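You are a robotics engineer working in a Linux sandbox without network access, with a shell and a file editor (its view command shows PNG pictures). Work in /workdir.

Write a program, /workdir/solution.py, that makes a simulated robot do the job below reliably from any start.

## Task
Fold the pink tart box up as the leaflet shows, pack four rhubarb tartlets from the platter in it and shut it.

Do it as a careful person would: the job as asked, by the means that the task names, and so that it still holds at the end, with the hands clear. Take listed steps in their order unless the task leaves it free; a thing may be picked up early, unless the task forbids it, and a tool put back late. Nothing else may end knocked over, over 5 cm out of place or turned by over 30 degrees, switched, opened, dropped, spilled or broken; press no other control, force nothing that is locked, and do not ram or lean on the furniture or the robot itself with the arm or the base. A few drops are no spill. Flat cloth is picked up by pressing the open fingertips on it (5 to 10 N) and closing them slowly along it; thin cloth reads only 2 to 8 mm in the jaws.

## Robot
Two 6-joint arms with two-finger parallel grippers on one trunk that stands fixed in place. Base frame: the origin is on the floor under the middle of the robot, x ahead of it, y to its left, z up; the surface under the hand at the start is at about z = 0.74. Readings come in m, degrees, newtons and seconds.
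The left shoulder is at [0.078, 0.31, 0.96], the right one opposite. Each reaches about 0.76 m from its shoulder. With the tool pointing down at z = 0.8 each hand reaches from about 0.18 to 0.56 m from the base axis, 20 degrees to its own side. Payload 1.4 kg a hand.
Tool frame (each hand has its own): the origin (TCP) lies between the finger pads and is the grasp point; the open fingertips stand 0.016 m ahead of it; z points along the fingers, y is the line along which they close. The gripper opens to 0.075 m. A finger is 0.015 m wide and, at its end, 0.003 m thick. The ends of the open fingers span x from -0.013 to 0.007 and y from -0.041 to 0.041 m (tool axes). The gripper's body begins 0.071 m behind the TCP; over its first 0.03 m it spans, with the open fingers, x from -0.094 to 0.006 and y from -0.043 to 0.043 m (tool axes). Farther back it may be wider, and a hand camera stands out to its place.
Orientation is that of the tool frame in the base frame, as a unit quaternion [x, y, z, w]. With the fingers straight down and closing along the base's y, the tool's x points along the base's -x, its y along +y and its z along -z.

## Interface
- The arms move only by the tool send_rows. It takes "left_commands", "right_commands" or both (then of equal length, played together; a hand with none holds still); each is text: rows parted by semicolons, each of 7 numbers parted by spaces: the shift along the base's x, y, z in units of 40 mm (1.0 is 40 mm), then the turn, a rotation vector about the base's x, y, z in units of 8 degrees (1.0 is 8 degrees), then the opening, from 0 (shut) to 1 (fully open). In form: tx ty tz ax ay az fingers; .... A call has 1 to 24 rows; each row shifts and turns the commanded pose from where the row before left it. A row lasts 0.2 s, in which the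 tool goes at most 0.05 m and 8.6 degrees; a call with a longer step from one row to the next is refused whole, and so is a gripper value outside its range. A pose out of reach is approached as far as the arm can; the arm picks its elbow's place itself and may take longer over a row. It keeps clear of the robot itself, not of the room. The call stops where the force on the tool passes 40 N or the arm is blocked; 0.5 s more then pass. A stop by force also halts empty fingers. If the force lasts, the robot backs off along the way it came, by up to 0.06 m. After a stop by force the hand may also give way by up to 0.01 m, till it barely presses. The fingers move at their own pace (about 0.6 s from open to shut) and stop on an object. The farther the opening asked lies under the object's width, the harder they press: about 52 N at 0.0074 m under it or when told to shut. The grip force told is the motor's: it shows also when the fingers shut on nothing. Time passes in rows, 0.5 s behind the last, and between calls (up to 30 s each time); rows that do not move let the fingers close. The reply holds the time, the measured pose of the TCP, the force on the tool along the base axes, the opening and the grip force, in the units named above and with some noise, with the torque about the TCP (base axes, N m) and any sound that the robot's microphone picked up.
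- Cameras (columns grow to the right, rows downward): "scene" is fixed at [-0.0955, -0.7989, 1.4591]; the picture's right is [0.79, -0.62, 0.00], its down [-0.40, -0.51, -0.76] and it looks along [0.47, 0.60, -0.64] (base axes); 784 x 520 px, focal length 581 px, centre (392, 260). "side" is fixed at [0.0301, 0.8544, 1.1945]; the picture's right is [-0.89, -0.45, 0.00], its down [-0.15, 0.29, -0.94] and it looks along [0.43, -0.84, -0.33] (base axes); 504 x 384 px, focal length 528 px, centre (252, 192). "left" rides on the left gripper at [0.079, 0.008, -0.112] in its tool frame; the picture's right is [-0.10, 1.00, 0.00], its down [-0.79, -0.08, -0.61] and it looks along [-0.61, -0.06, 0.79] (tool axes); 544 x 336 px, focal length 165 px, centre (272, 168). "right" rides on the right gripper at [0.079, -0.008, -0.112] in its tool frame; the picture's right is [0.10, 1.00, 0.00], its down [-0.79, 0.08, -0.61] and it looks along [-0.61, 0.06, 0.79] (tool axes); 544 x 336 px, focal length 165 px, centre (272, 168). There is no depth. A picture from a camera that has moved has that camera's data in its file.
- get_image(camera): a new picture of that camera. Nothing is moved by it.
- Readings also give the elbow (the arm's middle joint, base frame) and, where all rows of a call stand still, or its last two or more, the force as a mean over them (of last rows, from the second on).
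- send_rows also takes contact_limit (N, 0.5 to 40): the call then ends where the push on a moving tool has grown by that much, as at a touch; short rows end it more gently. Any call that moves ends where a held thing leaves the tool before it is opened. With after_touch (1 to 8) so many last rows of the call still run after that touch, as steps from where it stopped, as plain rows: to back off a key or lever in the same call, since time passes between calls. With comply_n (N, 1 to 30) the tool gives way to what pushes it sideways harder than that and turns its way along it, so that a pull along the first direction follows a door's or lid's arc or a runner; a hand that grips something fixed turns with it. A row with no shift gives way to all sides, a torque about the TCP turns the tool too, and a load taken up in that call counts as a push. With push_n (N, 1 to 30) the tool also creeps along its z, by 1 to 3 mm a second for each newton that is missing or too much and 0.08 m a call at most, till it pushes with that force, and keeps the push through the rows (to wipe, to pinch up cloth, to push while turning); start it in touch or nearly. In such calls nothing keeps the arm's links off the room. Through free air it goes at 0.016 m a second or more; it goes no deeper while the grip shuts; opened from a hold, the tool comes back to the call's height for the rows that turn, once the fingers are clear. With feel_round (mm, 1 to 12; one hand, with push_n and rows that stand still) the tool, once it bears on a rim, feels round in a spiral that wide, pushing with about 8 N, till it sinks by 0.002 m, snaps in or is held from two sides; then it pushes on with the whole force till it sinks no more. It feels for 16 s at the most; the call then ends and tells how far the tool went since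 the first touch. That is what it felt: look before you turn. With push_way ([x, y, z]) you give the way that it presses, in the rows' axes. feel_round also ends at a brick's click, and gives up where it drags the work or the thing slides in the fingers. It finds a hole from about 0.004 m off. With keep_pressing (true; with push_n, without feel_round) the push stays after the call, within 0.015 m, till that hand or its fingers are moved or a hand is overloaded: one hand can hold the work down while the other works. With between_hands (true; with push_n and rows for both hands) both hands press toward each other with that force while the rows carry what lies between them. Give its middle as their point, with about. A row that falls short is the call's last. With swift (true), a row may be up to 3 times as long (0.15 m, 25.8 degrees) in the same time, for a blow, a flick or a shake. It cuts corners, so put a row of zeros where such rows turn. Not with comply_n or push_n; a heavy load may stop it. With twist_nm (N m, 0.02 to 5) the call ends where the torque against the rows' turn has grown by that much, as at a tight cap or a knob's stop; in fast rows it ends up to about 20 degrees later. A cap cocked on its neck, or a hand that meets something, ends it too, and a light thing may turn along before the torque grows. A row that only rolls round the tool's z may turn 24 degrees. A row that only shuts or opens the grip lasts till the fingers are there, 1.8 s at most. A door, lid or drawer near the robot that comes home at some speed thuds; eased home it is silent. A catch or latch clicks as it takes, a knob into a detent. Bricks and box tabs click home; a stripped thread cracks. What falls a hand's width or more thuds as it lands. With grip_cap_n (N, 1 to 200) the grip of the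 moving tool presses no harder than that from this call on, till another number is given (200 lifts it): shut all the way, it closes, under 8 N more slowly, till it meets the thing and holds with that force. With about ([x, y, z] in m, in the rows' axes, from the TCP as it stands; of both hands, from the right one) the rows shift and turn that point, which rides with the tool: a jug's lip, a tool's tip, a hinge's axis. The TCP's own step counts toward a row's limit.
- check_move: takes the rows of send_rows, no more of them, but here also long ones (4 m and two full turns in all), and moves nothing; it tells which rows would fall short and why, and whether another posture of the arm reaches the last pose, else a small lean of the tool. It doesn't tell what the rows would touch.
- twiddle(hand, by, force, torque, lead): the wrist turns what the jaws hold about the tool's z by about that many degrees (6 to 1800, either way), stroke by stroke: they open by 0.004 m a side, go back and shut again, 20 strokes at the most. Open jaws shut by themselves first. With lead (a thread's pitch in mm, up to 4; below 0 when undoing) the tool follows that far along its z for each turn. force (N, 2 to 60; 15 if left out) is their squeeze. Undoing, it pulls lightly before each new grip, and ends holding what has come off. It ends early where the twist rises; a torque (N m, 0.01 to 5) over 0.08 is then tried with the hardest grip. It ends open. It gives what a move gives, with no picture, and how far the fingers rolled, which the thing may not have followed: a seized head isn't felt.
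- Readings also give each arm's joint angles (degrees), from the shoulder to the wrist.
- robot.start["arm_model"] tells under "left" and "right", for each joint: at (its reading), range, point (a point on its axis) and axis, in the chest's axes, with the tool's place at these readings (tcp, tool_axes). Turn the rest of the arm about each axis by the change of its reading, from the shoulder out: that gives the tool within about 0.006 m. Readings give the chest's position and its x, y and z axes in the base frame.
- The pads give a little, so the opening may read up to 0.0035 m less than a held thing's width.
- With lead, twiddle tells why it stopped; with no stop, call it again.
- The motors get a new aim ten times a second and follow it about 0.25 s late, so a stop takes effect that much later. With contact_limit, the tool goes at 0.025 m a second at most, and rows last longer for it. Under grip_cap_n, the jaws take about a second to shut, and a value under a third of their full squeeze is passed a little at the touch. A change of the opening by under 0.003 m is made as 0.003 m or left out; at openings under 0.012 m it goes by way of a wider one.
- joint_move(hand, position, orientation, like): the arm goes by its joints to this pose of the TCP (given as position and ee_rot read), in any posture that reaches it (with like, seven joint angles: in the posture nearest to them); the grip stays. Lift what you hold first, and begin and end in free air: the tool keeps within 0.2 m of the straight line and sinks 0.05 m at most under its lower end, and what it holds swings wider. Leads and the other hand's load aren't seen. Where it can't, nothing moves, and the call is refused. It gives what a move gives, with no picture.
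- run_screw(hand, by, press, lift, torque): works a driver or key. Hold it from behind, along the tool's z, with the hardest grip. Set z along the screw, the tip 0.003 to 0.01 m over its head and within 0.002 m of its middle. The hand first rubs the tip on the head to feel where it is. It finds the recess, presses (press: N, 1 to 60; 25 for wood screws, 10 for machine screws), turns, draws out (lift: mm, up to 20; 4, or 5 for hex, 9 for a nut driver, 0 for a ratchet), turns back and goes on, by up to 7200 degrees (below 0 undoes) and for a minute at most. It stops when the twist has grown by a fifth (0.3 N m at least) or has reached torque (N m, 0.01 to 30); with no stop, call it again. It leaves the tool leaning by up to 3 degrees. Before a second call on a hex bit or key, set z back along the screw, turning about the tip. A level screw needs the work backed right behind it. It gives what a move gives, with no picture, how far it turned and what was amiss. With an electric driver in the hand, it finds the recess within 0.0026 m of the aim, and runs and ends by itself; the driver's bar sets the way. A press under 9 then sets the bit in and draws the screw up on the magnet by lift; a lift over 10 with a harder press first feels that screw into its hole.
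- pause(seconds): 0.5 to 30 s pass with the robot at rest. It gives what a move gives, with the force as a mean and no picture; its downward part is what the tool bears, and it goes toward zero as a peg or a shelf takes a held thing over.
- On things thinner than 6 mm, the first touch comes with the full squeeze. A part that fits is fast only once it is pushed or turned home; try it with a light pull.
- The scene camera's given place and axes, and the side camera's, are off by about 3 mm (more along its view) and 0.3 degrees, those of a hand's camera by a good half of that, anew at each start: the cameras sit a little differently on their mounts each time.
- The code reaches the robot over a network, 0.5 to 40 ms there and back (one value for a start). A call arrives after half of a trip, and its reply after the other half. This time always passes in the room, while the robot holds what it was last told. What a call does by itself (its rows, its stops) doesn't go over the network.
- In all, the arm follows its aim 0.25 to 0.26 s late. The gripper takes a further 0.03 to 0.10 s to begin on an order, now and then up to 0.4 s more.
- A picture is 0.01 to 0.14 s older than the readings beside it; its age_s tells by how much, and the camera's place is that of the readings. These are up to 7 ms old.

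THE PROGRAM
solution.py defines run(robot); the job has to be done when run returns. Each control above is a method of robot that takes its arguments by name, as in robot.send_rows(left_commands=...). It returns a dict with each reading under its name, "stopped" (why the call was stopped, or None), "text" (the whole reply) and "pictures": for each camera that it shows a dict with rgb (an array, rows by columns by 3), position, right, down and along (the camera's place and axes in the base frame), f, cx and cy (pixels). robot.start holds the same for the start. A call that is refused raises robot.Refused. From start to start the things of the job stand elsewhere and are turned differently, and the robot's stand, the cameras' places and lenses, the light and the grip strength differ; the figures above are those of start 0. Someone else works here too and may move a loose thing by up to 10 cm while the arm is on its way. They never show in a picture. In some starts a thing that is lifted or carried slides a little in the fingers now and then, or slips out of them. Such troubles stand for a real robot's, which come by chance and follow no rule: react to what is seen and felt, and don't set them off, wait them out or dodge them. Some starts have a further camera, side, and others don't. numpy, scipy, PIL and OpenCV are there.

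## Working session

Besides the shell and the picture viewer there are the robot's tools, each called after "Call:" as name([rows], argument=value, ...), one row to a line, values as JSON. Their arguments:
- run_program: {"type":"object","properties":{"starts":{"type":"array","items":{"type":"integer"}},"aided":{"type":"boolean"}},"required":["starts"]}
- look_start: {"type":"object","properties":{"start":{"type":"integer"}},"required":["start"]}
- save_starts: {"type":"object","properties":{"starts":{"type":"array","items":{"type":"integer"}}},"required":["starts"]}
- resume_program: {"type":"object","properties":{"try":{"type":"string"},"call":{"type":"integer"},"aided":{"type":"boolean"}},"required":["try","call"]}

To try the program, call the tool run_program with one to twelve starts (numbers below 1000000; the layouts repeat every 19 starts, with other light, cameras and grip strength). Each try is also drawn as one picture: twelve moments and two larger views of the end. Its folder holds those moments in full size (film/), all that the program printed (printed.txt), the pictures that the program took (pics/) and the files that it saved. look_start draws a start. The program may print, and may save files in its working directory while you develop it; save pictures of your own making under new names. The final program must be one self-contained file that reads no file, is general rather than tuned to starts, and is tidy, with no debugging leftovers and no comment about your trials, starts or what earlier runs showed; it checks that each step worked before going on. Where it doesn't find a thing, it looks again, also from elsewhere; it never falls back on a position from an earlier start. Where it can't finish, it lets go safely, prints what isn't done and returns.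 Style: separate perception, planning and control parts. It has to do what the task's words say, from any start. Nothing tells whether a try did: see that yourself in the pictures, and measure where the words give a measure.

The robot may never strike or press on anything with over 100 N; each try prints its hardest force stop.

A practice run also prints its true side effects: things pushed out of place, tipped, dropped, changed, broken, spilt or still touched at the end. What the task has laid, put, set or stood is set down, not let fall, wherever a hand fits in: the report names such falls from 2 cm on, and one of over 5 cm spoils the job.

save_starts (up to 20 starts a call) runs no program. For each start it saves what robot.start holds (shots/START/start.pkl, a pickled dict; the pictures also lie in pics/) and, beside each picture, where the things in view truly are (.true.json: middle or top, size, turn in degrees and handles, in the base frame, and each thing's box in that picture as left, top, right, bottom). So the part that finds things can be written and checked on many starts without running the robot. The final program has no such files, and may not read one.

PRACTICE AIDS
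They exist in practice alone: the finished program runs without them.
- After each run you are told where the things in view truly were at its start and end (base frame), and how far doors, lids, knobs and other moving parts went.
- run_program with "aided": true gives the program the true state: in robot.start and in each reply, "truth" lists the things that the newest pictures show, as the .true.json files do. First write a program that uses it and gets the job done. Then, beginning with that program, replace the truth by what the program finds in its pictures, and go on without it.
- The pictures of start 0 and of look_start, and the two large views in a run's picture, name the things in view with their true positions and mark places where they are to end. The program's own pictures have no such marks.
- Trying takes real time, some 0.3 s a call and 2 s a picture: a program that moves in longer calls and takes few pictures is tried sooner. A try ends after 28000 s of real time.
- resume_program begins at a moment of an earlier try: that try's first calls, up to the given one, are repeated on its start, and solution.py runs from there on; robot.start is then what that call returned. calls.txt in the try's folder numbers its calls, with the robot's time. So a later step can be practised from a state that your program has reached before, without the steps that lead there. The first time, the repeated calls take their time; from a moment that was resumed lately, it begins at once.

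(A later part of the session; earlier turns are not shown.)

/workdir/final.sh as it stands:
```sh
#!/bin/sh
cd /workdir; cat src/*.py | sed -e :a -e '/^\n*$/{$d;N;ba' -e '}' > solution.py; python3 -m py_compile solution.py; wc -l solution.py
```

```bash
cd /workdir; head -60 runs/119*/trace.txt | cut -c1-150; echo; grep -v "travel\|tuck l\|   T" runs/120*/trace.txt | cut -c1-150 | head -70
```

```text
   T 194 rhub 540,211,760 tilt 0
   T 194 rhub 668,212,760 tilt 0
   T 194 rhub 600,147,760 tilt 0
   T 194 rhub 608,276,760 tilt 0
194 run l 48,158,33 d0,0,0 w2.3 F-1,0,1 g55 b-2,-8,0 in=50 top=17 FF=87 N=77 F=75 NB=91 FB=89 
195 run r -94,113,74 d0,0,0 w40.1 F-1,1,-1 g0 b-2,-8,0 
196 LOOK ri 75 e0,-3,0 top17-7 fr-0+5 NB91-5 
197 run l 49,162,33 d0,0,1 w2.3 F1,-2,-1 g55 b-1,-3,0 
== 197 fold_ear near front ear r0.2 418,-181,17
198 travel r -90,114,78 d2,0,0 w40.1 F2,2,-1 g0 b-1,-3,0 
199 LOOK ri 85 e-1,-2,0 top17-7 fr0+4 NB91-5 
200 fold_ear r -95,123,25 d-1,-1,-3 w40.1 F1,1,1 g0 b0,-2,0 
201 fold_ear r -89,124,25 d0,0,-4 w2.1 F-1,-1,2 g54 b-2,-1,-1 N=86 
202 twist r -80,128,25 d-13,12,-5 w7.7 F-5,0,2 g55 b-15,-5,-9 in=43 N=90 
203 twist r -86,127,30 d1,3,1 w2.1 F1,2,0 g55 b-9,-4,-5 tilt2 NF=-3 in=45 N=84 
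=> 203 fold_ear near front ear r0.2 b-9,-4,-5 tilt2 NF=-3 in=45 top=18 FF=87 N=84 F=75 NB=91 FB=89
=> PRINT 203 folding the near front ear: the ear has caught on the card
205 let_go r -92,113,96 d-1,1,-2 w32.1 F0,1,-2 g0 b-10,-3,-5 tilt3 top=18 NF=-1 N=78 
207 let_go l 70,187,91 d-2,0,-5 w32.4 F1,0,0 g0 b-10,-3,-5 
211 LOOK leriscsi 95 e0,-7,0 in44+6 top18-9 fr0+4 
212 travel l -1,598,222 d2,-1,1 w32.4 F3,0,0 g0 b-1,-7,0 
214 travel r 4,-5,154 d-2,1,-6 w75.0 F-3,0,-1 g0 b-1,-7,0 
218 LOOK leriscsi 93 e0,-7,0 in44+7 top18-9 
== 218 move_box 410,-181,12
220 travel r -91,0,87 d1,0,1 w32.0 F2,0,0 g0 b-1,-7,0 
221 LOOK ri 82 e0,-6,0 top18-9 in44+7 
222 seize r -91,-1,23 d-1,-1,-3 w32.0 F0,0,1 g0 b-1,-6,0 
223 seize r -89,-1,22 d1,-1,-4 w2.1 F0,-1,4 g55 b-2,-5,0 N=83 
224 move_box r -75,3,22 d-16,-2,0 w2.1 F-5,-2,11 g55 b11,-8,-4 N=87 
225 let_go r -83,2,90 d-1,-1,-2 w32.1 F1,-1,-2 g0 b3,-3,0 N=78 
228 LOOK riscsi 93 e1,-6,0 top18-9 in43+7 
=> 228 move_box b0,-6,0 N=78
== 228 hold inner l0.1 427,-180,7
229 travel l 58,181,80 d-2,2,-2 w32.4 F-3,1,0 g0 b0,-6,0 
230 LOOK le 94 e1,-6,0 in43+7 top18-9 
231 seize l 60,159,27 d0,1,1 w32.4 F-4,2,1 g0 b1,-6,0 
232 seize l 61,158,28 d1,0,1 w2.1 F-4,3,1 g55 b1,-6,0 in=46 top=20 
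233 hold l 61,157,27 d1,2,1 w2.1 F-3,3,3 g55 b1,-6,0 
== 233 fold_ear near front ear r0.2 427,-180,7
   T 234 plat 604,211,744 tilt 0
234 travel r -121,114,71 d0,0,1 w40.1 F2,1,-1 g0 b1,-6,0 
235 LOOK ri 84 e0,-5,1 in47+5 top20-10 
236 fold_ear r -96,122,20 d-5,-2,-6 w40.1 F-2,-2,0 g0 b0,-5,1 
237 fold_ear r -99,123,24 d1,-1,-1 w2.1 F3,1,-2 g54 b-2,-5,1 in=52 fr=-4 N=64 
238 twist r -74,116,29 d-1,0,-5 w2.1 F-1,-2,2 g55 b-4,-5,0 NF=38 top=16 fr=-0 N=74 
239 twist r -81,54,27 d-5,-1,-3 w2.4 F2,3,-3 g55 b-14,-8,-1 NF=151 N=86 fr=-2 bk=-2 
241 fold_ear r -61,79,24 d-8,-3,-7 w2.1 F-3,-2,1 g55 b-12,-9,-1 NF=98 fr=1 
242 let_go r -73,84,95 d0,-1,-4 w32.1 F0,0,-2 g0 b-12,-9,-1 NF=88 N=78 bk=-0 
245 LOOK riscsi 90 e0,-7,0 in51+5 top16-6 NF88+5 
=> 245 fold_ear near front ear r0.2 b-1,-7,0 in=51 NF=88
=> CK fold_ears 245 444
246 release l 62,185,74 d-3,1,-8 w32.1 F4,-2,0 g0 b-1,-7,0 in=44 
== 246 hold pin r0.0 417,-184,5
247 travel r -1,-30,71 d-1,0,-5 w0.0 F-2,0,0 g42 b-1,-7,0 
248 LOOK ri 90 e1,-6,0 in44+10 top16-8 
249 press r 0,-29,7 d0,1,-2 w0.0 F-1,0,1 g42 b0,-6,0 
249 press r 0,-29,7 d0,0,0 w0.0 F-1,0,1 g42 b0,-6,0 
250 press r 1,-29,2 d1,0,3 w0.0 F2,0,8 g42 b0,-6,0 
251 press r 0,-29,1 d-1,0,-1 w0.0 F-1,0,22 g42 b0,-6,0 
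== 251 lift_front inner l0.1 416,-185,5

== 598 hold stop l0.1 381,-177,11
601 LOOK le 81 e5,-4,0 top88-4 lid-1+4 
602 hold l -44,97,34 d1,0,1 w0.0 F-2,1,1 g40 b4,-5,0 NB=91 
== 602 shut_lid grip r0.2 380,-178,11
604 LOOK ri 72 e3,-5,0 top88-4 NW87+7 
606 push_lid r -5,-49,98 d21,-18,7 w0.0 F-1,-5,5 g41 b5,3,2 lid=40 bk=91 FW=95 
608 push_lid r -59,-271,63 d-3,6,-5 w0.0 F-1,2,2 g40 b5,3,2 lid=18 
=> 608 shut_lid grip r0.2 b5,3,2 NF=90 fr=89 in=91 top=88 FF=90 N=92 NW=86 lid=18 flap=61 F=90
=> PRINT 608 shutting the lid: something is in the way of the lid
610 let_go r -112,-272,109 d-1,1,0 w31.9 F1,0,-2 g0 b5,3,2 
612 let_go l -51,155,67 d-2,-1,-2 w31.9 F1,-2,-2 g0 b4,-1,3 
616 LOOK leriscsi 64 e5,-3,1 top88-4 lid17-5 flap61+7 bk43-4 
623 LOOK leriscsi 86 e4,-2,0 top88-4 
== 623 hold near r0.0 382,-175,14
626 LOOK ri 84 e5,-4,0 top88-4 
627 seize r -85,1,26 d-2,1,-1 w32.2 F0,1,1 g0 b4,-5,0 
628 seize r -86,0,25 d-3,0,-1 w2.2 F-1,2,7 g52 b4,-5,0 N=89 
629 hold r -92,0,25 d-4,0,-1 w2.2 F2,0,-2 g52 b-2,-5,1 
631 release r -94,1,86 d-2,1,0 w32.2 F1,0,-1 g0 b-3,-4,0 
634 LOOK riscsi 82 e4,-3,0 top88-4 
== 634 hold stop l0.1 375,-175,14
638 LOOK le 83 e5,-4,0 top88-4 F90+4 
639 hold l -42,97,33 d3,1,0 w0.0 F-2,2,1 g40 b4,-5,0 
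== 639 shut_lid grip r0.1 374,-174,14
641 LOOK ri 83 e6,-5,0 top88-4 NW86+5 
643 push_lid r -29,-30,89 d-3,0,-1 w0.0 F-2,0,2 g39 b5,-7,1 lid=63 bk=90 
644 release l -46,158,72 d-1,-2,-1 w0.0 F1,-2,-2 g40 b5,-7,1 
== 644 tuck front l0.0 373,-173,14
646 LOOK le 79 e6,-3,0 NW87+4 top88-4 
648 let_go r -62,-49,147 d-2,1,-1 w0.0 F0,1,-1 g39 b5,-4,0 
== 648 hold stop r0.1 374,-175,15
650 LOOK ri 85 e5,-4,0 top88-4 
651 hold r 1,-101,35 d1,-1,2 w0.0 F2,-1,-1 g39 b4,-5,0 
662 let_off l 1,85,39 d0,0,0 w59.9 F-1,0,5 g0 b3,-8,0 
663 let_off l 0,86,109 d0,2,-6 w59.9 F-1,0,-2 g0 b3,-8,0 
666 let_off l 3,60,45 d0,1,-1 w0.0 F0,-2,5 g40 b3,-8,0 
667 let_off l 3,60,114 d1,0,-6 w0.0 F0,0,-1 g40 b3,-8,0 
668 let_go r -34,-131,85 d-2,0,-1 w0.0 F0,0,-1 g39 b3,-8,0 
671 LOOK lescsi 87 e5,-3,0 top88-4 flap85+5 
=> 671 tuck front l0.0 b4,-4,0 NB=90 bk=88 flap=85 lid=94 FW=94
=> 671 shut_lid grip r0.1 b4,-4,0
=> CK shut 671 1218
=> PRINT 671 DONE shut
```

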